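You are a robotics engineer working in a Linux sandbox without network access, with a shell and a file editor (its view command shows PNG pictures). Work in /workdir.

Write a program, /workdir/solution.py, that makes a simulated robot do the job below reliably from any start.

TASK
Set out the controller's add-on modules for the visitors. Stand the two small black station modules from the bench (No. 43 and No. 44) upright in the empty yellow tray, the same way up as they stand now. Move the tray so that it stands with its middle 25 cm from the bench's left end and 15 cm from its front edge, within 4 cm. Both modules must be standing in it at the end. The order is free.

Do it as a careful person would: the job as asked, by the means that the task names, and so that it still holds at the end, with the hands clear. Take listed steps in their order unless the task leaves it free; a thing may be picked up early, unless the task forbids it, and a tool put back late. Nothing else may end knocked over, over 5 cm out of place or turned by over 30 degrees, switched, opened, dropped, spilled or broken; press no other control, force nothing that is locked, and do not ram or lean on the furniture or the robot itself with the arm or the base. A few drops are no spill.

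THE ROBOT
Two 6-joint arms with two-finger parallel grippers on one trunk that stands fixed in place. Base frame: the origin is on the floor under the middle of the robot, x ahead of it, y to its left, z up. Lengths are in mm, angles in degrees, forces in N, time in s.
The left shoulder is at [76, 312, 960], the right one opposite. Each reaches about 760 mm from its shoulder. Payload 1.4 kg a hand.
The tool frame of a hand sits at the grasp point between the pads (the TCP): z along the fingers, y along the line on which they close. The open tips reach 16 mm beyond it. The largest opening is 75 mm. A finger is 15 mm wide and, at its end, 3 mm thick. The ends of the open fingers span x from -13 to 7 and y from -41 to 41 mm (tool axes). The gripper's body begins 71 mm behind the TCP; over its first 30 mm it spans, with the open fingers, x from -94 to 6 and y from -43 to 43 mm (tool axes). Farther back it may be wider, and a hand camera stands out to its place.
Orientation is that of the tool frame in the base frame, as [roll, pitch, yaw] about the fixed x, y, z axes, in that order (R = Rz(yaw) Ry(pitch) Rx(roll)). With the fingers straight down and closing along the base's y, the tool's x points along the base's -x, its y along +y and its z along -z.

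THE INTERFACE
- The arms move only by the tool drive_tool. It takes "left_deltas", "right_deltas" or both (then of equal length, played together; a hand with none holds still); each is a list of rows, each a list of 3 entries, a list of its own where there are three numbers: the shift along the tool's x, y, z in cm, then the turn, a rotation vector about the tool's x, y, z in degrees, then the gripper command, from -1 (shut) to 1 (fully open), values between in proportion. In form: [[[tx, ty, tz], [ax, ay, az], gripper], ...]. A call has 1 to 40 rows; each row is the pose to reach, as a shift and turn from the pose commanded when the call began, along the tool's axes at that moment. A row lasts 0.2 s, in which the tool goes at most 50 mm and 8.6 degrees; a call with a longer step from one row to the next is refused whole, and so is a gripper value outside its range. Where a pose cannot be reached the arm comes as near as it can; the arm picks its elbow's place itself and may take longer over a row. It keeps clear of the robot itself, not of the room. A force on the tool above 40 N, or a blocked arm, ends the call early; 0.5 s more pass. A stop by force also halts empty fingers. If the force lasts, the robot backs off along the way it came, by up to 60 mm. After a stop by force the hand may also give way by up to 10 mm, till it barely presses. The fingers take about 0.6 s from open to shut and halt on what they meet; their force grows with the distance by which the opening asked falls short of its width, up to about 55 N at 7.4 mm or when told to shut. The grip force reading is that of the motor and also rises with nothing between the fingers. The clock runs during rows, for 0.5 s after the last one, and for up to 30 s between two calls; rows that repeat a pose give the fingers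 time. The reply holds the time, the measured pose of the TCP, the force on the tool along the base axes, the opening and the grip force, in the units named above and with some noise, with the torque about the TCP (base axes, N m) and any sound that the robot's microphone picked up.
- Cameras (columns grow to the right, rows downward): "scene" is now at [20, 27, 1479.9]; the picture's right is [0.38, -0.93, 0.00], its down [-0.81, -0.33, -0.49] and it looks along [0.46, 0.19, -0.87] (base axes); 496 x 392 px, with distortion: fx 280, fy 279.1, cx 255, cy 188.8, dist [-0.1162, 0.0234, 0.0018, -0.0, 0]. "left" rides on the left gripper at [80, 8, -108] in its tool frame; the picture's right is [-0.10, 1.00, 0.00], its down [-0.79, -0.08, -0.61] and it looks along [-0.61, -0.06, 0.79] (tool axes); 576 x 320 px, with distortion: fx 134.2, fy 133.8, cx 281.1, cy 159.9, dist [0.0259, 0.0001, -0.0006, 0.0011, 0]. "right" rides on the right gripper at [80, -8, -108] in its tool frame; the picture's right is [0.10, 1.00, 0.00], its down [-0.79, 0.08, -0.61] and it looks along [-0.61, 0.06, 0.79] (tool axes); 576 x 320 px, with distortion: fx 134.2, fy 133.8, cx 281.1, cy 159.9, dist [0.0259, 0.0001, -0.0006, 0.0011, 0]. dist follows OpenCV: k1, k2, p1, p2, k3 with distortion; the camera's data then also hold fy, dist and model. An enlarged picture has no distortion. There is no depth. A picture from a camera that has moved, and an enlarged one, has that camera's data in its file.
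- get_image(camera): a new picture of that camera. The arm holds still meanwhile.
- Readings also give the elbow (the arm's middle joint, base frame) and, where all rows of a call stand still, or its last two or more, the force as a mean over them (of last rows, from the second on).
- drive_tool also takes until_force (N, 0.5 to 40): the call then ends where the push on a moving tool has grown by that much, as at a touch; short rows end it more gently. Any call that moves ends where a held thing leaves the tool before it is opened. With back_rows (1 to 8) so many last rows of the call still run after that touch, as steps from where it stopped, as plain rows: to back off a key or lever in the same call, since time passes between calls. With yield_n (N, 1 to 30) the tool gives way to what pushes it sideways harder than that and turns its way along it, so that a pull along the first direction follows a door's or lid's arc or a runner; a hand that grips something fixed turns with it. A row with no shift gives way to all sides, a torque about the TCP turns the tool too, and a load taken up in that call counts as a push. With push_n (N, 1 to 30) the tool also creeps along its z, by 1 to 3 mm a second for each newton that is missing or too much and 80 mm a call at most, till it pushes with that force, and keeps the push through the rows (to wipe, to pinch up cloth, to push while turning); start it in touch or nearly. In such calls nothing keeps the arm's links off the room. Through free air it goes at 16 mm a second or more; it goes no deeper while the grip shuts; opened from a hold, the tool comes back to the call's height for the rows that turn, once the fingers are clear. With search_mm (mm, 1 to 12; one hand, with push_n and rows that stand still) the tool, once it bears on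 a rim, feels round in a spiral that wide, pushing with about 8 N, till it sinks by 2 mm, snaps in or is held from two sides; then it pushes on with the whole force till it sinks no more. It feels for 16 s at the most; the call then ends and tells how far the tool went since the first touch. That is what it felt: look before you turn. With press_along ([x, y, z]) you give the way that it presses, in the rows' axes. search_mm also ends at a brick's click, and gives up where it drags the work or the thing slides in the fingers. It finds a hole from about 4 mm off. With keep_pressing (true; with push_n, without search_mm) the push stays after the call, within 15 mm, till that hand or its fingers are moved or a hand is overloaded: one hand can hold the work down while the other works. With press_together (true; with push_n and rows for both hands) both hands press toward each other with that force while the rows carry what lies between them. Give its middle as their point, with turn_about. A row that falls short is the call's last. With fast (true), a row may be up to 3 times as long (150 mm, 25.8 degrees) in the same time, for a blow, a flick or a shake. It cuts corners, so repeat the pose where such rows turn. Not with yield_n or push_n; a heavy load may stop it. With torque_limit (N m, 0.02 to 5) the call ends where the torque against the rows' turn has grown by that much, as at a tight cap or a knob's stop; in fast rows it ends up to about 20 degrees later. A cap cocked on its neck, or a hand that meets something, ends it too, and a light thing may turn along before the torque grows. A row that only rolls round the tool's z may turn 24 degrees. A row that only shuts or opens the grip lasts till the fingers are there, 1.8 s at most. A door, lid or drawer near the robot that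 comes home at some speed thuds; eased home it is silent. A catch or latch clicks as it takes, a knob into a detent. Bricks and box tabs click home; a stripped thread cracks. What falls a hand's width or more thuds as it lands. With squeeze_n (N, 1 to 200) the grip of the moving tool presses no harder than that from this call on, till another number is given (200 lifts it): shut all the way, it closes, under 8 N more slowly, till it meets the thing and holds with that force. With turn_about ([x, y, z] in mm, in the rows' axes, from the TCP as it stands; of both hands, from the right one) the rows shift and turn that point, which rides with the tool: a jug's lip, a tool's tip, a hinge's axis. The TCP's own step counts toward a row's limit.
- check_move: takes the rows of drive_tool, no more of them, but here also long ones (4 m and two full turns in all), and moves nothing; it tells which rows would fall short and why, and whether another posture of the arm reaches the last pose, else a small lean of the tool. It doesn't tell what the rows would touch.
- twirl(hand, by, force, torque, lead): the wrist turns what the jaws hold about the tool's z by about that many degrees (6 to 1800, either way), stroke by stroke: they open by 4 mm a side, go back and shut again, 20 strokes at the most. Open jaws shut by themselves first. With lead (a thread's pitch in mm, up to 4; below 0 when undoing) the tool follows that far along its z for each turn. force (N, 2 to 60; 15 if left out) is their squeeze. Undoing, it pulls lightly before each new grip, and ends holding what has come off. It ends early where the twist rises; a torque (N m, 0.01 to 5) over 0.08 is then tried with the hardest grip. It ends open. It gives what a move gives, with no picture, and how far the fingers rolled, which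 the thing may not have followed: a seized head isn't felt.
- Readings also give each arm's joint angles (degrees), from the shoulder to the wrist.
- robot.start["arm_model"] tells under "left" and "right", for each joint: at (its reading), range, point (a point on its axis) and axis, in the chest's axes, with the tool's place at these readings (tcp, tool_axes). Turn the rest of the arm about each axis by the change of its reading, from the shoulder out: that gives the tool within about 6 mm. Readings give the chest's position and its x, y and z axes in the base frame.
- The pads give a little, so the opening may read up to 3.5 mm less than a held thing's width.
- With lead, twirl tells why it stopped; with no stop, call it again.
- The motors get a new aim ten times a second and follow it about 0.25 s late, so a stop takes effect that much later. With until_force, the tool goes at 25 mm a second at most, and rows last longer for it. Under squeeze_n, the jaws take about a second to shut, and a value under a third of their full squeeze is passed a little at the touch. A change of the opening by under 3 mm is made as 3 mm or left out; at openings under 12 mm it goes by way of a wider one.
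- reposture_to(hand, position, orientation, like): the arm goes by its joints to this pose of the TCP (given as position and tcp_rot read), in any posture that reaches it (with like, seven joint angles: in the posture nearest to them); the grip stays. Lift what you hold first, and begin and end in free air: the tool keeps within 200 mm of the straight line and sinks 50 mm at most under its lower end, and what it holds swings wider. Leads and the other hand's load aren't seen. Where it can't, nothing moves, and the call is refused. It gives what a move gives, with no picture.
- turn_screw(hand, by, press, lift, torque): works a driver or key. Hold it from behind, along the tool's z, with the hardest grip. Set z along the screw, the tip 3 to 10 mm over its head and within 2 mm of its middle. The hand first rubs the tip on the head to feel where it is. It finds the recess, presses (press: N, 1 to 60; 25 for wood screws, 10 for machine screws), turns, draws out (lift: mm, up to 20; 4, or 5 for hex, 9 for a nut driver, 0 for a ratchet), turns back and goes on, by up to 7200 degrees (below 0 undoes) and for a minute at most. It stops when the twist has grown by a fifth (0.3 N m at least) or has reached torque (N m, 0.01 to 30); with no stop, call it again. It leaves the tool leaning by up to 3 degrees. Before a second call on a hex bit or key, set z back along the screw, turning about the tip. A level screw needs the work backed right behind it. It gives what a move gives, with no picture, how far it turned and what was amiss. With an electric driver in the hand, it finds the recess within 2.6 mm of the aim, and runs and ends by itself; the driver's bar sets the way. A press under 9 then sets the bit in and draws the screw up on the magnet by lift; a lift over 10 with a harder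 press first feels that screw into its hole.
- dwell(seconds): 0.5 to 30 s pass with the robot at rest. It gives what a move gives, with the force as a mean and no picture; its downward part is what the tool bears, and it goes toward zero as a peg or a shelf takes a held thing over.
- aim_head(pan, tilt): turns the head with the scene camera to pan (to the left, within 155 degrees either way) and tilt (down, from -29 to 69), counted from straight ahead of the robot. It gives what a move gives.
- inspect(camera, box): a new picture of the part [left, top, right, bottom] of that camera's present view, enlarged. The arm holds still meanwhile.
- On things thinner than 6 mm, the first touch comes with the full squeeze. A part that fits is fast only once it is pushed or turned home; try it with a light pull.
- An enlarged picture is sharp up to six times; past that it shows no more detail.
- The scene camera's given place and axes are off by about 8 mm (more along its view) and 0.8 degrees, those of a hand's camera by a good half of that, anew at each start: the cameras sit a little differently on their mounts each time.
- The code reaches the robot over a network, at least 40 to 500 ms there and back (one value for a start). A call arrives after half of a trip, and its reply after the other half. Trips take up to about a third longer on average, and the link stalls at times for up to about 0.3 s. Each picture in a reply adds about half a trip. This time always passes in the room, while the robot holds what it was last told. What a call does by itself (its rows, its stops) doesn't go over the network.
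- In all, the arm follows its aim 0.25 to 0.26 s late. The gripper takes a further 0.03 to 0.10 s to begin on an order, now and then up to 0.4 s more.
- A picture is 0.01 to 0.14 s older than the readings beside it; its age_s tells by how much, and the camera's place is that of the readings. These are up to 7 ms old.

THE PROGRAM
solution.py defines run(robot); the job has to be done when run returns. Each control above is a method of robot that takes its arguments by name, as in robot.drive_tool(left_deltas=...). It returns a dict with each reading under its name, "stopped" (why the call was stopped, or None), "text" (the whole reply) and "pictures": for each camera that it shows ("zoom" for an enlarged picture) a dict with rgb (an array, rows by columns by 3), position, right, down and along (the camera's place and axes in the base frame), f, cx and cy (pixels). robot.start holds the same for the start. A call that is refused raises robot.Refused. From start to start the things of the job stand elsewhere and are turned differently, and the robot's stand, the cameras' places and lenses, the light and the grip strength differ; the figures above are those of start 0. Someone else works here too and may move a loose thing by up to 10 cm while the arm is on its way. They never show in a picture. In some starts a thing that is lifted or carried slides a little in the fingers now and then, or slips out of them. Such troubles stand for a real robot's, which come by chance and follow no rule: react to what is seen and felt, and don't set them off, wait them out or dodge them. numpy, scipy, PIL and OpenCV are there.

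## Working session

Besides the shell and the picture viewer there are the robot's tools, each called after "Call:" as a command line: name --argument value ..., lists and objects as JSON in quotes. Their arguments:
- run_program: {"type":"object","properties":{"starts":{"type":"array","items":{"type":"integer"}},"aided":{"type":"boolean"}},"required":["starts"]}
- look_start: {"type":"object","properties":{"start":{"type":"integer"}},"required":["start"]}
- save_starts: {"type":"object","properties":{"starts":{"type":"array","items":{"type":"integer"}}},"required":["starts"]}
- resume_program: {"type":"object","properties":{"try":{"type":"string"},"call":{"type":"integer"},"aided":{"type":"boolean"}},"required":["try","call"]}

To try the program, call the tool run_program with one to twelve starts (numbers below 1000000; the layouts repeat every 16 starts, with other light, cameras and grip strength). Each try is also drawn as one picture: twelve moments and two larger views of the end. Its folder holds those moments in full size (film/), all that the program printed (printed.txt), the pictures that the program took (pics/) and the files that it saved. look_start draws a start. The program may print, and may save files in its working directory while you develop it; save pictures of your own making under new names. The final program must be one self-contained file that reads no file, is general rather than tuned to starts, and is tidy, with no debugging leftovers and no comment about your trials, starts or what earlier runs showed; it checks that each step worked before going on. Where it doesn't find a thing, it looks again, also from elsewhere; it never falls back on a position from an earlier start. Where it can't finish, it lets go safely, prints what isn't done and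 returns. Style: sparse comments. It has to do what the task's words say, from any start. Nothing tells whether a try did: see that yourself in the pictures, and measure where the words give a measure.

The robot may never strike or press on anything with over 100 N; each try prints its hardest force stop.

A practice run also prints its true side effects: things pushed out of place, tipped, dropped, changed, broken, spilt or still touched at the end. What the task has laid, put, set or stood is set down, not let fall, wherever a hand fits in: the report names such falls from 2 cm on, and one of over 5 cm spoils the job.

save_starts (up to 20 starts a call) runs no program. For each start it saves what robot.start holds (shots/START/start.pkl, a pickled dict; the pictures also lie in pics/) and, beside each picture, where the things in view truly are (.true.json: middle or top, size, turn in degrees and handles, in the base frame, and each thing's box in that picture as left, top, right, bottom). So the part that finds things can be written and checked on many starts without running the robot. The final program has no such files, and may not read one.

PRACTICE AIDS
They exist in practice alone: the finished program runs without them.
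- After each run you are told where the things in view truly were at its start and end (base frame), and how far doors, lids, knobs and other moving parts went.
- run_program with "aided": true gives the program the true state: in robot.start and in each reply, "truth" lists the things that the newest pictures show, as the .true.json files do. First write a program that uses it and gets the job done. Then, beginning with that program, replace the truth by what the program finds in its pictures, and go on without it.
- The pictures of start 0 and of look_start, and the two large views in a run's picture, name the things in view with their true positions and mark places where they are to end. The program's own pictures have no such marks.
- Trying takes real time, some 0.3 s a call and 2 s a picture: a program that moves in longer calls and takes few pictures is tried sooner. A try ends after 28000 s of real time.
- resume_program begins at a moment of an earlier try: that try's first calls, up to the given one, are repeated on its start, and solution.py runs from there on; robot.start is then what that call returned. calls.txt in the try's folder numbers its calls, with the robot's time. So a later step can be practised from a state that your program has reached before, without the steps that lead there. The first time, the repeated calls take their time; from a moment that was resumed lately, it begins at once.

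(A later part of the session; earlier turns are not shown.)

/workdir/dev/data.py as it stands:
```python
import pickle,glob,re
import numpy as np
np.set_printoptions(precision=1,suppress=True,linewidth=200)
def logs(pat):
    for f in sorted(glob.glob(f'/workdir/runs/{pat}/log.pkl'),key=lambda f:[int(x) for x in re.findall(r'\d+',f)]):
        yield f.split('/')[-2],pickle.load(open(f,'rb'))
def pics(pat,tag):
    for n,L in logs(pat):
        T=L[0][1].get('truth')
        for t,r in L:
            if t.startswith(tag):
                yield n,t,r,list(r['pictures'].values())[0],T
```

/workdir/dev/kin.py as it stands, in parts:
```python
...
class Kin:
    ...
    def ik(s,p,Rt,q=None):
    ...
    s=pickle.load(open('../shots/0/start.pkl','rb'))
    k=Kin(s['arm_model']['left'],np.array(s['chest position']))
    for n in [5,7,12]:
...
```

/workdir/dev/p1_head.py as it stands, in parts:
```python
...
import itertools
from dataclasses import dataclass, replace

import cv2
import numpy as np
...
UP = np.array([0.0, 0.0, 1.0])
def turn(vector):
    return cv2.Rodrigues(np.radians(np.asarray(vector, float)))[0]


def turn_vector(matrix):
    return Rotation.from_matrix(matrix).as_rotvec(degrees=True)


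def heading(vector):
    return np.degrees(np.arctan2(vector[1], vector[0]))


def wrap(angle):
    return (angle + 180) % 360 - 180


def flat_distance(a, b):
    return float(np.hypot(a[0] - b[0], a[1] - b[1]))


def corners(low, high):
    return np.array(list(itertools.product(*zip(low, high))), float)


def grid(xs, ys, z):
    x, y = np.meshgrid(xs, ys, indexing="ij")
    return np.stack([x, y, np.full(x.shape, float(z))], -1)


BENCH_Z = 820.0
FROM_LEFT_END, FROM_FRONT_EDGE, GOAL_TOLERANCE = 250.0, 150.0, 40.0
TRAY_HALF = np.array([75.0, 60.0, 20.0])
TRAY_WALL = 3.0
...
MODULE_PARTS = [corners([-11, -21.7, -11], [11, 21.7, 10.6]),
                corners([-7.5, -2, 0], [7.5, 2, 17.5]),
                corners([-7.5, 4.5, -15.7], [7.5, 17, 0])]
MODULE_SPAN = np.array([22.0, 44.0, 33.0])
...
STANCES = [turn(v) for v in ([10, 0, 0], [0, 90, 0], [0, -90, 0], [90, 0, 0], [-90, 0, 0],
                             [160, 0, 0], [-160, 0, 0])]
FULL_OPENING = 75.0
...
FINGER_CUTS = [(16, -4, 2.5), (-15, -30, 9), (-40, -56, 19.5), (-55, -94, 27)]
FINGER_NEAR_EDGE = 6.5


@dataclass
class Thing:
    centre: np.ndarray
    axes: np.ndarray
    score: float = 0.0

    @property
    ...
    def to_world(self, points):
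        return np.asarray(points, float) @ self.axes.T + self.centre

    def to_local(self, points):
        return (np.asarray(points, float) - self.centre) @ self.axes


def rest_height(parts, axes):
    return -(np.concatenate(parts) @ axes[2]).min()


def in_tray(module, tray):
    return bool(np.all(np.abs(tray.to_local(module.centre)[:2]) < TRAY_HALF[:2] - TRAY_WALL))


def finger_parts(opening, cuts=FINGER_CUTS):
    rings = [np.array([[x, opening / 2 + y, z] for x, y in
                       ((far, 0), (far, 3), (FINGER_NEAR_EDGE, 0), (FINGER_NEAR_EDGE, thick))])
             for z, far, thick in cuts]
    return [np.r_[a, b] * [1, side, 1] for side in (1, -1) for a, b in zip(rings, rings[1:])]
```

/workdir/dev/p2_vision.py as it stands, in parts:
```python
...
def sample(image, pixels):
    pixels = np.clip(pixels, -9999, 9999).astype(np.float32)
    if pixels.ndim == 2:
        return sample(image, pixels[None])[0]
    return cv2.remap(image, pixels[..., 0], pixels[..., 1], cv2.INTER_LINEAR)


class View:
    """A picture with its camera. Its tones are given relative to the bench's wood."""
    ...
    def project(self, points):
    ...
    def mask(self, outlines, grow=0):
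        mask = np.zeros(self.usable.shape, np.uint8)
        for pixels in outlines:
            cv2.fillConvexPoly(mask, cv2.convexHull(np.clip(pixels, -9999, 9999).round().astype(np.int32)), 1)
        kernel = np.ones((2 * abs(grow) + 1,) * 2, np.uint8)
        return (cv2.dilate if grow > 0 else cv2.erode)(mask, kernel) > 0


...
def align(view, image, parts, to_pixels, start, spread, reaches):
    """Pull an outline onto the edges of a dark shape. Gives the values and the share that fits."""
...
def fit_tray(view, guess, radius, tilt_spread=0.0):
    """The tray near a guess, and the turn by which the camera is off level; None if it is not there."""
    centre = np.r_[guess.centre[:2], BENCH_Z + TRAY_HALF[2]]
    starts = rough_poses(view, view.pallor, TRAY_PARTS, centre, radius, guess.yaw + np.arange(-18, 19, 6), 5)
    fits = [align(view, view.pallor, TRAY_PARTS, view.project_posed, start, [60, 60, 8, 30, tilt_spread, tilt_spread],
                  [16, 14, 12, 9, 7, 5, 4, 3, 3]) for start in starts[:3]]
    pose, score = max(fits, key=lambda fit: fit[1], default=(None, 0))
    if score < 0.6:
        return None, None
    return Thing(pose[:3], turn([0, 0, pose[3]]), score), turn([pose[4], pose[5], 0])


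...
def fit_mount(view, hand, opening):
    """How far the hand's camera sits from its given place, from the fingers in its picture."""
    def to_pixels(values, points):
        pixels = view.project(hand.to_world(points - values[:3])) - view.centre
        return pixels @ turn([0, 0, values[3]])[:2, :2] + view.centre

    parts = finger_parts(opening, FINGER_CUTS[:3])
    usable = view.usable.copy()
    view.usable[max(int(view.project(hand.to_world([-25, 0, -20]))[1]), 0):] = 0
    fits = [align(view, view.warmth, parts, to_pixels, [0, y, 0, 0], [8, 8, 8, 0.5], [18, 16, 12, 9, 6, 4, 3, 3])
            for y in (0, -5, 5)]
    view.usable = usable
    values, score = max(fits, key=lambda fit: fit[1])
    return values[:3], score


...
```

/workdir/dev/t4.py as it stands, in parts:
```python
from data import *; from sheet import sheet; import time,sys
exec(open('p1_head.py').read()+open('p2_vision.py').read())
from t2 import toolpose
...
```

View /workdir/view/a.png

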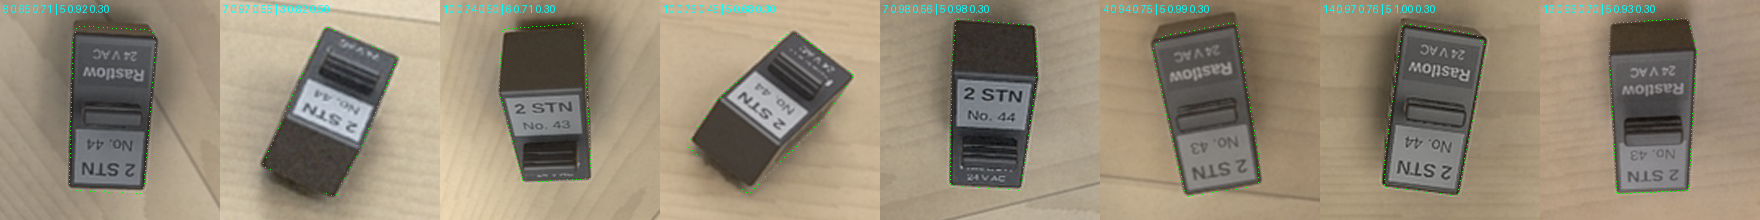

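```bash
cd /workdir/dev; python3 - <<'EOF'
s=open('p2_vision.py').read()
s=s.replace("guess.yaw + np.arange(-18, 19, 6), 5)","guess.yaw + np.arange(-90, 90, 6), 5)")
s=s.replace("fits = [align(view, view.warmth, parts, to_pixels, [0, y, 0, 0], [8, 8, 8, 0.5], [18, 16, 12, 9, 6, 4, 3, 3])\n            for y in (0, -5, 5)]",
"brightness = view.tone.mean(-1)\n    fits = [align(view, brightness, parts, to_pixels, [0, y, 0, 0], [8, 8, 8, 0.5], [18, 16, 12, 9, 6, 4, 3, 3])\n            for y in (0, -5, 5)]")
open('p2_vision.py','w').write(s)
s=open('p1_head.py').read()
s=s.replace('''        return (np.asarray(points, float) - self.centre) @ self.axes

''','''        return (np.asarray(points, float) - self.centre) @ self.axes

    def shifted(self, shift):
        return replace(self, centre=self.centre + shift)

    def at_height(self, z):
        return replace(self, centre=np.r_[self.centre[:2], z])

    def riding(self, before, after):
        """Where this ends up if it is fixed to something that moves from one pose to another."""
        return replace(self, centre=after.to_world(before.to_local(self.centre)),
                       axes=after.axes @ before.axes.T @ self.axes)


class Setback(Exception):
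    """A step did not go as planned; the bench has to be looked at again."""

''')
open('p1_head.py','w').write(s)
EOF
cat > p3_arm.py <<'EOF'
# ---------------------------------------------------------------- moving

def hand_axes(yaw, tilt):
    """Fingers down and leaning forward by tilt, with the hand's camera behind them."""
    return turn([0, 0, yaw]) @ turn([0, -tilt, 0]) @ np.diag([-1.0, 1.0, -1.0])


def hand_yaw(pose):
    return heading(pose.axes[:, 1]) - 90


def between(a, b, share):
    return Thing(a.centre + share * (b.centre - a.centre), turn(share * turn_vector(b.axes @ a.axes.T)) @ a.axes)


def zoom_on(robot, camera, view, points, near):
    """An enlarged picture of some points, given a full view of the camera."""
    pixels = view.project(points)
    size = np.array(view.usable.shape[::-1])
    low = np.clip(pixels.min(0), 0, size - 30)
    high = np.clip(pixels.max(0), low + 30, size)
    reply = robot.inspect(camera=camera, box=[int(v) for v in (*low, *high)])
    return View(reply["pictures"]["zoom"], near)


class Arm:
    def __init__(self, robot, side):
        self.robot, self.side = robot, side
        self.read(robot.start)
        self.aim = self.pose
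        self.opening = FULL_OPENING
        self.holding = False
        self.mount, self.mount_score = np.zeros(3), 0.6
        self.first_pose = self.pose
        self.first_view = View(robot.start["pictures"][side], self.pose.centre)

        model = robot.start["arm_model"][side]
        joints = np.array(model["point"]) + robot.start["chest position"]
        roll_axis = np.array(model["axis"][6])
        wrist = joints[6] + roll_axis * ((joints[5] - joints[6]) @ roll_axis)
        self.base = np.r_[joints[0][:2], joints[1][2]]
        self.shoulder = flat_distance(joints[1], joints[0])
        self.links = np.linalg.norm(np.diff([joints[1], joints[3], joints[4], wrist], axis=0), axis=1)
        self.wrist = self.pose.to_local(wrist)
        self.bend_limit = model["range"][4][1] - model["at"][4] + self.posture(self.pose)[1]
        self.roll_limit = model["range"][6][1]
        outward = np.sign(self.base[1])
        self.rest = Thing(self.base + [130, 180 * outward, 70], hand_axes(35 * outward, 3))

    def read(self, reply):
        axes = Rotation.from_euler("xyz", reply[f"{self.side}_tcp_rot"], degrees=True).as_matrix()
        self.pose = Thing(np.array(reply[f"{self.side}_position"], float), axes)
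        self.width = reply[f"{self.side}_width"]

    def posture(self, pose):
        """The reach left over at a pose, and the wrist's bend and roll there."""
        upper, fore, drop = self.links
        wrist = pose.to_world(self.wrist) - self.base
        plane = turn([0, 0, heading(wrist)])
        axes, wrist = plane.T @ pose.axes, wrist @ plane
        pitch = np.arctan2(axes[2, 2], axes[0, 2])
        out, up = wrist[0] - drop * np.cos(pitch) - self.shoulder, wrist[2] - drop * np.sin(pitch)
        span = np.hypot(out, up)
        forearm = np.arctan2(up, out) - np.arccos(np.clip((fore ** 2 + span ** 2 - upper ** 2) / (2 * fore * span), -1, 1))
        roll = np.arccos(np.clip(axes[:, 0] @ [np.sin(pitch), 0, -np.cos(pitch)], -1, 1))
        return upper + fore - span, np.degrees(forearm - pitch), np.degrees(roll)

    def margin(self, *poses):
        """Roughly how many mm the tightest of these poses is inside the arm's limits."""
        return min(min(spare - 4, 4 * (self.bend_limit - 1 - bend), 2 * (self.roll_limit - 3 - roll))
                   for spare, bend, roll in map(self.posture, poses))

    def drive(self, poses, step=30.0, rest_rows=0, **options):
        """Go through poses; False if the robot ended the move early."""
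        way, last = [], self.aim
        for pose in poses:
            angle = np.linalg.norm(turn_vector(pose.axes @ last.axes.T))
            count = int(np.ceil(max(np.linalg.norm(pose.centre - last.centre) / step, angle / min(7.5, step / 3), 0.1)))
            way += [between(last, pose, (i + 1) / count) for i in range(count)]
            last = pose
        way += [last] * rest_rows
        grip = float(2 * self.opening / FULL_OPENING - 1)
        for first in range(0, len(way), 40):
            part = way[first:first + 40]
            rows = [[(self.aim.to_local(pose.centre) / 10).tolist(), turn_vector(self.aim.axes.T @ pose.axes).tolist(), grip]
                    for pose in part]
            reply = self.robot.drive_tool(**{f"{self.side}_deltas": rows}, **options)
            self.read(reply)
            self.aim = part[-1]
            astray = (np.linalg.norm(self.pose.centre - self.aim.centre) > 30
                      or np.linalg.norm(turn_vector(self.pose.axes.T @ self.aim.axes)) > 6)
            if reply["stopped"] or "out of reach" in reply["text"] or astray:
                self.aim = self.pose
                return False
        return True

    def move(self, poses, step=30.0, **options):
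        if not self.drive(poses, step, **options):
            raise Setback(f"the {self.side} arm's move ended early")

    def allowing_for_lag(self, target):
        return target.shifted(np.clip(self.aim.centre - self.pose.centre, -14, 14))

    def settle(self, target, tolerance=3.0, step=15.0):
        """Bring the reading to a target in spite of the joints' friction."""
        self.move([target], step)
        for _ in range(2):
            miss = target.centre - self.pose.centre
            if np.linalg.norm(miss) < tolerance:
                break
            self.move([self.aim.shifted(miss)], step)

    def lower(self, target):
        """Come straight down on a target from above without overshooting it."""
        for above in (14, 0, 0):
            if self.pose.centre[2] > target.centre[2] + above + 2:
                self.move([self.allowing_for_lag(target.shifted(above * UP))], 8)
        if self.pose.centre[2] > target.centre[2] + 7 or flat_distance(self.pose.centre, target.centre) > 9:
            raise Setback("something is in the fingers' way")

    def lift(self, height, step=10.0):
        """Go straight up till the reading is at least at a height."""
        self.move([self.aim.at_height(height + 3)], step)
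        for _ in range(2):
            if self.pose.centre[2] < height - 2:
                self.move([self.aim.shifted((height - self.pose.centre[2]) * UP)], step)

    def swing(self, target):
        """Travel through free air on an arc round the shoulder."""
        ends = []
        for pose in (self.aim, target):
            bearing = heading(pose.centre - self.base)
            yaw = bearing + wrap(hand_yaw(pose) - bearing)
            ends.append((np.array([bearing, yaw]), Thing((pose.centre - self.base) @ turn([0, 0, bearing]),
                                                         turn([0, 0, -yaw]) @ pose.axes)))
        (angles_a, a), (angles_b, b) = ends
        count = int(max(np.linalg.norm(target.centre - self.aim.centre) / 32, np.abs(angles_b - angles_a).max() / 6)) + 2
        way = []
        for share in np.linspace(0, 1, count + 1)[1:]:
            bearing, yaw = angles_a + share * (angles_b - angles_a)
            pose = between(a, b, share)
            way.append(Thing(self.base + turn([0, 0, bearing]) @ pose.centre, turn([0, 0, yaw]) @ pose.axes))
        self.move(way, 45)

    def grip(self, force):
        self.opening = 0.0
        self.holding = True
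        self.move([], rest_rows=3, squeeze_n=force)

    def open(self, opening):
        self.opening = min(opening, FULL_OPENING)
        self.holding = False
        self.drive([], rest_rows=3)

    def park(self):
        if np.linalg.norm(self.pose.centre - self.rest.centre) < 25:
            return
        if self.pose.centre[2] < BENCH_Z + HOVER - 10:
            self.drive([self.aim.at_height(BENCH_Z + HOVER + 8)], 12)
        self.opening = FULL_OPENING
        try:
            self.swing(self.rest)
        except Setback:
            self.drive([self.aim.shifted(50 * UP + 0.1 * (self.base - self.aim.centre))], 15)
            angles = Rotation.from_matrix(self.rest.axes).as_euler("xyz", degrees=True)
            self.read(self.robot.reposture_to(hand=self.side, position=self.rest.centre.tolist(),
                                              orientation=angles.tolist()))
            self.aim = self.pose

    def look(self, points):
        """The hand camera's enlarged view of some points, measured from the fingertips."""
        fingers = self.pose.to_world(corners([-20, -48, -15], [7, 48, 16]))
        wanted = self.first_pose.to_world(self.pose.to_local(np.r_[points, fingers]))
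        return self.own(zoom_on(self.robot, self.side, self.first_view, wanted, np.mean(points, 0)))

    def own(self, view):
        """Fit a view of the hand's camera to the hand, and blank out the fingers."""
        if not self.holding and self.width > 25:
            mount, score = fit_mount(view, self.pose, self.width)
            score *= min(1, 0.7 + self.width * view.focal[0] / 75000)
            if score > self.mount_score:
                self.mount, self.mount_score = mount, score
        view.origin = view.origin + self.pose.axes @ self.mount
        view.pivot = self.pose.centre
        view.usable[view.mask([view.project(self.pose.to_world(p)) for p in finger_parts(self.width)], 3)] = 0
        return view


EOF
cat > p4_plan.py <<'EOF'
# ---------------------------------------------------------------- planning

@dataclass
class Scene:
    bench: Thing
    tray: Thing
    modules: list
    clutter: list

    @property
    def goal(self):
        return self.bench.to_world([FROM_FRONT_EDGE, -FROM_LEFT_END, 0])

    def floor(self, module):
        return BENCH_Z + (TRAY_WALL if in_tray(module, self.tray) else 0)


@dataclass
class ModuleGrasp:
    arm: Arm
    axis: int
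    yaw: float
    tilt: float

    @property
    def span(self):
        return MODULE_SPAN[self.axis]

    def on(self, module):
        """The hand's pose with the pads across one axis of a module and the tips clear of the ground."""
        yaw = self.yaw + wrap(2 * (heading(module.axes[:, self.axis]) - 90 - self.yaw)) / 2
        axes = hand_axes(yaw, self.tilt)
        centre = module.centre - axes @ PAD
        ground = module.centre[2] - rest_height(MODULE_PARTS, module.axes)
        centre[2] = max(centre[2], ground + TIP_GAP + rest_height(finger_parts(0), axes))
        return Thing(centre, axes)


@lru_cache(maxsize=None)
def hand_points(opening):
    """Points on the fingers, the gripper's body and its camera, in the tool frame."""
    zs, fars, thicks = np.array(FINGER_CUTS[::-1], float).T
    points = []
    for z in (16, 10, 4, -2, -8, -15, -23, -32, -42, -55):
        far, thick = np.interp(z, zs, fars), np.interp(z, zs, thicks)
        for x in np.linspace(far, FINGER_NEAR_EDGE, 2 + int(-far / 8)):
            points += [[x, side * (opening / 2 + y), z] for side in (1, -1) for y in (0, thick)]
    return np.concatenate([points, *HAND_PARTS])


def clearance(points, boxes):
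    least = 100.0
    for pose, half in boxes:
        beyond = np.abs(pose.to_local(points)) - half
        least = min(least, (np.linalg.norm(np.maximum(beyond, 0), axis=1) + np.minimum(beyond.max(1), 0)).min())
    return least


def tray_walls(tray):
    walls = []
    for axis, side in itertools.product((0, 1), (1, -1)):
        across = np.eye(3)[axis]
        middle = across * side * (TRAY_HALF - TRAY_WALL / 2)
        walls.append((Thing(tray.to_world(middle), tray.axes), np.where(across, TRAY_WALL / 2, TRAY_HALF)))
    return walls


def module_boxes(modules, but=None):
    return [(module, MODULE_SPAN / 2) for module in modules if module is not but]


def nearby(boxes, place, distance):
    return [box for box in boxes if clearance(place[None], [box]) < distance]


def shortfall(value, wanted):
    return max(0.0, 1 - value / wanted) ** 2


def reach_cost(arm, *poses):
    margin = arm.margin(*poses)
    return 6 * shortfall(margin, 45) if margin > 4 else np.inf


def room_cost(points, solids, clutter):
    gap = clearance(points, solids + [ROBOT_DECK])
    return 12 * shortfall(gap, 18) + min(4 * shortfall(clearance(points, clutter), 14), 12) if gap > 1.5 else np.inf


def module_grasps(arms, scene, module, tilts):
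    """Every way to take a module, cheapest first."""
    solids = tray_walls(scene.tray) + module_boxes(scene.modules, but=module)
    level_axes = [axis for axis in range(3) if abs(module.axes[2, axis]) < 0.25]
    found = []
    for arm, axis, side, tilt in itertools.product(arms, level_axes, (90, -90), tilts):
        grasp = ModuleGrasp(arm, axis, heading(module.axes[:, axis]) + side, tilt)
        hand = grasp.on(module)
        cost = reach_cost(arm, hand, hand.at_height(BENCH_Z + HOVER)) + (0, 1.2, 4)[axis] + ((tilt - 15) / 22) ** 2
        if cost < np.inf:
            cost += room_cost(hand.to_world(hand_points(grasp.span + PICK_SLACK)), solids, scene.clutter)
        if cost < np.inf:
            found.append((cost, grasp))
    return sorted(found, key=lambda item: item[0])


def tray_spots(tray):
    """Places on the tray's floor; the ends of its middle line leave most room for the rest."""
    return [(abs(abs(x) - 28) / 12 + abs(y) / 12, tray.to_world([x, y, TRAY_WALL - TRAY_HALF[2]]))
            for x in (-38, -28, -14, 0, 14, 28, 38) for y in (0, -22, 22)]


def bench_spots(scene, module, towards):
    """Free places along the bench's front, cheapest near a given place."""
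    boxes = [(scene.tray, TRAY_HALF)] + scene.clutter + module_boxes(scene.modules, but=module)
    spots = scene.bench.to_world(grid(np.arange(80, 201, 30), np.arange(-1100, -100, 30), 0).reshape(-1, 3))
    costs = [flat_distance(spot, towards) / 60 + 10 * shortfall(clearance(spot[None], boxes), 90) for spot in spots]
    return [(costs[i], spots[i]) for i in np.argsort(costs)[:14]]


def best_release(grasp, hand, module, spots, solids, clutter, pitch=0.0, turn_cost=lambda module: 0.0):
    """Where to set a module down, given how it sits in the hand: the cost and the module's pose."""
    pitched = turn(-pitch * hand.axes[:, 1]) @ module.axes
    height = rest_height(MODULE_PARTS, pitched)
    body = hand.to_local(module.to_world(grid(np.linspace(-11, 11, 3), np.linspace(-22, 22, 5), 0).reshape(-1, 3)))
    points = np.r_[hand_points(grasp.span + RELEASE_SLACK), body]
    best = (np.inf, None)
    for swing in range(-170, 171, 10):
        axes = turn([0, 0, swing]) @ pitched
        for spot_cost, spot in spots:
            placed = Thing(spot + height * UP, axes)
            cost = spot_cost + abs(swing) / 150 + turn_cost(placed)
            if cost >= best[0]:
                continue
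            target = hand.riding(module, placed)
            cost += reach_cost(grasp.arm, target, target.at_height(BENCH_Z + HOVER))
            if cost < best[0]:
                cost += room_cost(target.to_world(points), solids, clutter)
            if cost < best[0]:
                best = (cost, placed)
    return best


def release_in_tray(grasp, hand, module, tray, others):
    def askew(placed):
        return abs(wrap(4 * (placed.yaw - tray.yaw))) / 200

    return best_release(grasp, hand, module, tray_spots(tray), tray_walls(tray) + module_boxes(others), [], 0, askew)


def cheapest(grasps, release):
    """The grasp and release that cost least together."""
    best = (np.inf, None, None)
    for cost, grasp in grasps:
        if cost >= best[0]:
            break
        more, placed = release(grasp)
        if cost + more < best[0]:
            best = (cost + more, grasp, placed)
    return best


def plan_into_tray(arms, scene, module):
    others = [other for other in scene.modules if other is not module]
    return cheapest(module_grasps(arms, scene, module, range(0, 46, 5)),
                    lambda grasp: release_in_tray(grasp, grasp.on(module), module, scene.tray, others))


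def tray_way(tray, end, swing, bow, count):
    """Poses of the tray on a bowed way, gentle at both ends."""
    shares = (1 - np.cos(np.linspace(0, np.pi, count + 1)[1:])) / 2
    shift = np.r_[end[:2] - tray.centre[:2], 0]
    return [Thing(tray.centre + s * shift + 4 * s * (1 - s) * bow, turn([0, 0, s * swing]) @ tray.axes) for s in shares]


def tray_grasps(arms, scene):
    """Every way to pinch a wall of the tray, cheapest first."""
    tray, walls = scene.tray, tray_walls(scene.tray)
    found = []
    for index, (wall, _) in enumerate(walls):
        along = tray.axes[:, 1 - index // 2]
        solids = walls[:index] + walls[index + 1:] + module_boxes(scene.modules)
        for arm, offset, side, tilt in itertools.product(arms, (0, -18, 18, -36, 36), (0, 180), range(0, 46, 5)):
            axes = hand_axes(heading(along) + side, tilt)
            height = tray.centre[2] - TRAY_HALF[2] + TRAY_WALL + TIP_GAP + 3 + rest_height(finger_parts(0), axes)
            hand = Thing(wall.centre + offset * along - axes @ PAD, axes).at_height(height)
            cost = reach_cost(arm, hand, hand.at_height(BENCH_Z + HOVER))
            cost += (offset / 22) ** 2 + ((tilt - 18) / 25) ** 2 + (0.4 if index < 2 else 0)
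            if cost < np.inf:
                cost += room_cost(hand.to_world(hand_points(TRAY_OPENING)), solids, scene.clutter)
            if cost < np.inf:
                found.append((cost, (arm, hand)))
    return sorted(found, key=lambda item: item[0])


def plan_tray(arms, scene, ends):
    """How to carry the tray to the cheapest of some places: the cost, (arm, grasp) and (end, swing, bow)."""
    tray = scene.tray
    boxes = scene.clutter + module_boxes([module for module in scene.modules if not in_tray(module, tray)])
    floor = grid(np.linspace(-1, 1, 11) * TRAY_HALF[0], np.linspace(-1, 1, 9) * TRAY_HALF[1], -5).reshape(-1, 3)
    ways = []
    for (cost, end), swing, bow in itertools.product(ends, range(-120, 121, 15), (0, 35, 70)):
        way = (end, swing, -bow * scene.bench.axes[:, 0])
        poses = tray_way(tray, *way, 8)
        crowding = [shortfall(clearance(pose.to_world(floor), nearby(boxes, pose.centre, 125)), 25) for pose in poses]
        overhang = shortfall(min(scene.bench.to_local(pose.centre)[0] for pose in poses[2:]) - 40, 50)
        cost += 2 * sum(crowding) + 6 * crowding[-1] + 8 * overhang + abs(swing) / 120 + bow / 100
        ways.append((cost, way, poses))
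    ways.sort(key=lambda item: item[0])

    def carry(grasp):
        arm, hand = grasp
        best = (np.inf, None)
        for cost, way, poses in ways:
            if cost >= min(best[0], 40):
                break
            last = hand.riding(tray, poses[-1])
            cost += reach_cost(arm, last, last.at_height(BENCH_Z + HOVER))
            if cost < best[0] and arm.margin(*(hand.riding(tray, pose).shifted(TRAY_LIFT * UP) for pose in poses)) > 8:
                cost += room_cost(last.to_world(hand_points(TRAY_OPENING)), [], boxes)
                if cost < best[0]:
                    best = (cost, way)
        return best

    return cheapest(tray_grasps(arms, scene), carry)


EOF
python3 - <<'EOF'
s=open('p1_head.py').read()
s=s.replace("from dataclasses import dataclass, replace\n","from dataclasses import dataclass, replace\nfrom functools import lru_cache\n")
s=s.replace('''FINGER_NEAR_EDGE = 6.5
''','''FINGER_NEAR_EDGE = 6.5
HAND_PARTS = [corners([-94, -50, -95], [7, 50, -58]), corners([72, -22, -140], [104, 22, -108])]  # body, camera
PAD = np.array([-2.0, 0.0, 6.0])

HOVER = 85.0
TIP_GAP = 6.0
PICK_SLACK, RELEASE_SLACK, TRAY_OPENING = 26.0, 14.0, 30.0
TRAY_LIFT = 14.0
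''')
s=s.replace('''def rest_height''','''ROBOT_DECK = (Thing(np.array([0.0, 0.0, 800.0]), np.eye(3)), np.array([155.0, 450.0, 95.0]))


def rest_height''')
open('p1_head.py','w').write(s)
s=open('p4_plan.py').read()
s=s.replace("least = 100.0","least = 1000.0")
open('p4_plan.py','w').write(s)
EOF
cat > t6.py <<'EOF'
from data import *; import time,json,types
exec(''.join(open(f).read() for f in ['p1_head.py','p2_vision.py','p3_arm.py','p4_plan.py']))
from kin import Kin,toolR
def layout(i):
    s=pickle.load(open(f'../shots/{i}/start.pkl','rb')); T=json.load(open(f'../shots/{i}/pics/000_scene.true.json'))['things']
    rb=types.SimpleNamespace(start=s); arms=[Arm(rb,'left'),Arm(rb,'right')]
    mods=[Thing(np.r_[t['centre'][:2],834.7],turn([0,0,t['yaw']])@STANCES[0]) for t in T if t['name']=='station module']
    t=[t for t in T if t['name']=='samples tray' and 'centre' in t][0]; tray=Thing(np.array(t['centre']),turn([0,0,t['yaw']]))
    st=[t for t in T if 'strip' in t['name']][0]['top']
    cl=[(Thing(np.array(t['centre']),turn([0,0,t['yaw']])),np.array(t['size'])/2) for t in T if t['name'] not in('station module','samples tray') and 'yaw' in t and 'centre' in t]
    return s,arms,Scene(Thing(np.array([st[0]-125,st[1]+770,820]),np.eye(3)),tray,mods,cl)
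if __name__=='__main__':
    s,arms,sc=layout(0); k=Kin(s['arm_model']['left'],np.array(s['chest position'])); rng=np.random.default_rng(0); bad=0
    for _ in range(150):
        P=Thing(np.array([rng.uniform(300,700),rng.uniform(-100,400),rng.uniform(840,920)]),hand_axes(rng.uniform(-130,130),rng.uniform(-30,50)))
        m=arms[0].margin(P); ok=k.ik(P.centre,P.axes)[1]<1
        if (m>0)!=ok and abs(m)>7: print('disagree',m,ok)
    for i in range(16):
        s,arms,sc=layout(i); o=f'{i}: '; t0=time.time()
        for _ in range(2):
            pl=[(plan_into_tray(arms,sc,m),m) for m in sc.modules if not in_tray(m,sc.tray)]
            (c,g,pd),m=min(pl,key=lambda a:a[0][0])
            if g is None: o+=' NONE'; break
            o+=f" [{c:.1f} {g.arm.side[0]} ax{g.axis} t{g.tilt} {sc.tray.to_local(pd.centre)[:2].round()} {wrap(pd.yaw-sc.tray.yaw):.0f}]"
            sc.modules=[pd if x is m else x for x in sc.modules]
        t1=time.time()
        c,g,w=plan_tray(arms,sc,[(0,sc.goal)])
        o+=f" tray {c:.1f}"+(f" {g[0].side[0]} {sc.tray.to_local(g[1].centre)[:2].round()} tilt {np.degrees(np.arccos(-g[1].axes[2,2])):.0f} sw {w[1]} bow {w[2][0]}" if g else '')
        print(o,f'{t1-t0:.1f}s {time.time()-t1:.1f}s')
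    n,t,r,p,T=next(pics('005_start3','scene'))
    v=View(p,(500,0))
    for z in (870,893): print(z,[(x,int(sample(v.tone[...,0],v.project(np.array([[x,150,z]])))[0]*100)) for x in range(100,200,8)])
EOF
python3 t6.py
```

```text
0:  [0.4 l ax0 t20 [-28.   0.] -7] [2.3 r ax1 t25 [28. -0.] -177] tray 0.3 l [-4. 58.] tilt 20 sw 0 bow 0.0 1.1s 0.2s
1:  [0.5 r ax0 t20 [28.  0.] 9] [3.1 l ax0 t40 [-28.  -0.] -4] tray 1.6 l [74. 23.] tilt 30 sw 0 bow 0.0 1.7s 0.3s
2:  [0.4 r ax0 t25 [28.  0.] -92] [10.7 l ax1 t45 [-28.  22.] -56] tray 2.0 l [-73. -23.] tilt 35 sw 0 bow 0.0 1.3s 0.2s
3:  [0.2 r ax0 t15 [-28.   0.] 84] [2.8 l ax0 t35 [28. -0.] -96] tray 1.0 l [-4. 58.] tilt 25 sw 0 bow 0.0 2.1s 0.4s
4:  [0.1 r ax0 t15 [-28.  -0.] 90] [2.0 l ax0 t30 [28.  0.] -91] tray 0.0 l [-4. 59.] tilt 20 sw 0 bow 0.0 1.9s 0.3s
5:  [0.3 r ax0 t15 [-28.  -0.] 95] [1.6 l ax1 t15 [28.  0.] -180] tray 0.1 l [ -4. -59.] tilt 25 sw 0 bow 0.0 1.5s 0.2s
6:  [0.0 r ax0 t15 [-28.   0.] 92] [1.9 r ax0 t25 [28. -0.] -87] tray 3.4 r [-24. -58.] tilt 45 sw -15 bow 0.0 2.2s 0.5s
7:  [0.2 r ax0 t15 [-28.  -0.] 90] [7.5 r ax0 t35 [28.  0.] -87] tray 0.1 l [-4. 58.] tilt 25 sw 0 bow 0.0 0.6s 0.2s
8:  [0.3 l ax0 t15 [28. -0.] 84] [1.5 r ax1 t10 [-28.   0.] -176] tray 0.0 l [  4. -58.] tilt 20 sw 0 bow 0.0 1.0s 0.3s
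9:  [1.9 l ax0 t40 [28.  0.] -12] [4.4 r ax0 t30 [-28.   0.] 86] tray 2.0 l [ 74. -23.] tilt 35 sw 0 bow 0.0 1.7s 0.3s
10:  [1.2 r ax0 t30 [-28.  -0.] -2] [7.5 r ax1 t45 [28.  0.] 3] tray 5.2 l [73.  6.] tilt 45 sw 0 bow 0.0 2.8s 0.4s
11:  [0.4 l ax0 t25 [-28.   0.] 92] [2.0 r ax0 t15 [28. -0.] -93] tray 0.1 l [ -4. -58.] tilt 25 sw 0 bow 0.0 2.1s 0.2s
12:  [0.5 r ax0 t10 [28. -0.] -90] [2.9 l ax1 t35 [-28.   0.] 179] tray 1.1 l [ -5. -58.] tilt 35 sw 0 bow 0.0 0.6s 0.3s
13:  [0.4 r ax0 t15 [-28.  -0.] 174] [0.4 r ax0 t15 [28.  0.] -178] tray 1.9 l [  5. -58.] tilt 40 sw 0 bow 0.0 0.5s 0.5s
14:  [0.5 r ax0 t30 [-28.  -0.] -87] [4.8 l ax1 t40 [28. -0.] 177] tray 0.5 l [-5. 58.] tilt 35 sw 0 bow 0.0 1.0s 0.2s
15:  [0.5 r ax0 t15 [-28.  -0.] 84] [2.6 l ax0 t35 [28.  0.] -91] tray 0.3 l [  5. -58.] tilt 30 sw 0 bow 0.0 0.4s 0.2s
870 [(100, 39), (108, 39), (116, 40), (124, 39), (132, 39), (140, 40), (148, 39), (156, 39), (164, 40), (172, 46), (180, 47), (188, 46), (196, 47)]
893 [(100, 40), (108, 39), (116, 41), (124, 40), (132, 38), (140, 39), (148, 39), (156, 40), (164, 45), (172, 46), (180, 45), (188, 47), (196, 45)]
```

```bash
cd /workdir; ls; ls dev; cat dev/p1_head.py
```

```text
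dev
pics
runs
shots
solution.py
start0
view
base.py
data.py
kin.py
p1_head.py
p2_vision.py
p3_arm.py
p4_plan.py
probe1.py
probe2.py
probe3.py
probe4.py
sheet.py
t1.py
t2.py
t3.py
t4.py
t5.py
t6.py
v0.py
"""Stand both station modules in the yellow tray and carry the tray to its place on the bench.

The head camera surveys the bench before every step. The hand cameras measure each thing
against the fingertips just before it is touched. Lengths are in mm, angles in degrees.
"""
import itertools
from dataclasses import dataclass, replace
from functools import lru_cache

import cv2
import numpy as np
from scipy.spatial.transform import Rotation

UP = np.array([0.0, 0.0, 1.0])


def turn(vector):
    return cv2.Rodrigues(np.radians(np.asarray(vector, float)))[0]


def turn_vector(matrix):
    return Rotation.from_matrix(matrix).as_rotvec(degrees=True)


def heading(vector):
    return np.degrees(np.arctan2(vector[1], vector[0]))


def wrap(angle):
    return (angle + 180) % 360 - 180


def flat_distance(a, b):
    return float(np.hypot(a[0] - b[0], a[1] - b[1]))


def corners(low, high):
    return np.array(list(itertools.product(*zip(low, high))), float)


def grid(xs, ys, z):
    x, y = np.meshgrid(xs, ys, indexing="ij")
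    return np.stack([x, y, np.full(x.shape, float(z))], -1)


BENCH_Z = 820.0
FROM_LEFT_END, FROM_FRONT_EDGE, GOAL_TOLERANCE = 250.0, 150.0, 40.0

TRAY_HALF = np.array([75.0, 60.0, 20.0])
TRAY_WALL = 3.0
TRAY_PARTS = [corners(-TRAY_HALF, TRAY_HALF)]

# Body, fin and plug. Upright, a module rests on its plug and leans by 10 degrees.
MODULE_PARTS = [corners([-11, -21.7, -11], [11, 21.7, 10.6]),
                corners([-7.5, -2, 0], [7.5, 2, 17.5]),
                corners([-7.5, 4.5, -15.7], [7.5, 17, 0])]
MODULE_SPAN = np.array([22.0, 44.0, 33.0])
MODULE_LABEL = corners([-9, 4.5, 10.6], [9, 20, 10.6])
STANCES = [turn(v) for v in ([10, 0, 0], [0, 90, 0], [0, -90, 0], [90, 0, 0], [-90, 0, 0],
                             [160, 0, 0], [-160, 0, 0])]

FULL_OPENING = 75.0
# Cuts through a finger: tool z, its far edge in tool x, and its thickness.
FINGER_CUTS = [(16, -4, 2.5), (-15, -30, 9), (-40, -56, 19.5), (-55, -94, 27)]
FINGER_NEAR_EDGE = 6.5
HAND_PARTS = [corners([-94, -50, -95], [7, 50, -58]), corners([72, -22, -140], [104, 22, -108])]  # body, camera
PAD = np.array([-2.0, 0.0, 6.0])

HOVER = 85.0
TIP_GAP = 6.0
PICK_SLACK, RELEASE_SLACK, TRAY_OPENING = 26.0, 14.0, 30.0
TRAY_LIFT = 14.0


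@dataclass
class Thing:
    centre: np.ndarray
    axes: np.ndarray
    score: float = 0.0

    @property
    def yaw(self):
        return heading(self.axes[:, 0])

    @property
    def upright(self):
        return self.axes[2, 2] > 0.9

    def to_world(self, points):
        return np.asarray(points, float) @ self.axes.T + self.centre

    def to_local(self, points):
        return (np.asarray(points, float) - self.centre) @ self.axes

    def shifted(self, shift):
        return replace(self, centre=self.centre + shift)

    def at_height(self, z):
        return replace(self, centre=np.r_[self.centre[:2], z])

    def riding(self, before, after):
        """Where this ends up if it is fixed to something that moves from one pose to another."""
        return replace(self, centre=after.to_world(before.to_local(self.centre)),
                       axes=after.axes @ before.axes.T @ self.axes)


class Setback(Exception):
    """A step did not go as planned; the bench has to be looked at again."""


ROBOT_DECK = (Thing(np.array([0.0, 0.0, 800.0]), np.eye(3)), np.array([155.0, 450.0, 95.0]))


def rest_height(parts, axes):
    return -(np.concatenate(parts) @ axes[2]).min()


def in_tray(module, tray):
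    return bool(np.all(np.abs(tray.to_local(module.centre)[:2]) < TRAY_HALF[:2] - TRAY_WALL))


def finger_parts(opening, cuts=FINGER_CUTS):
    rings = [np.array([[x, opening / 2 + y, z] for x, y in
                       ((far, 0), (far, 3), (FINGER_NEAR_EDGE, 0), (FINGER_NEAR_EDGE, thick))])
             for z, far, thick in cuts]
    return [np.r_[a, b] * [1, side, 1] for side in (1, -1) for a, b in zip(rings, rings[1:])]
```

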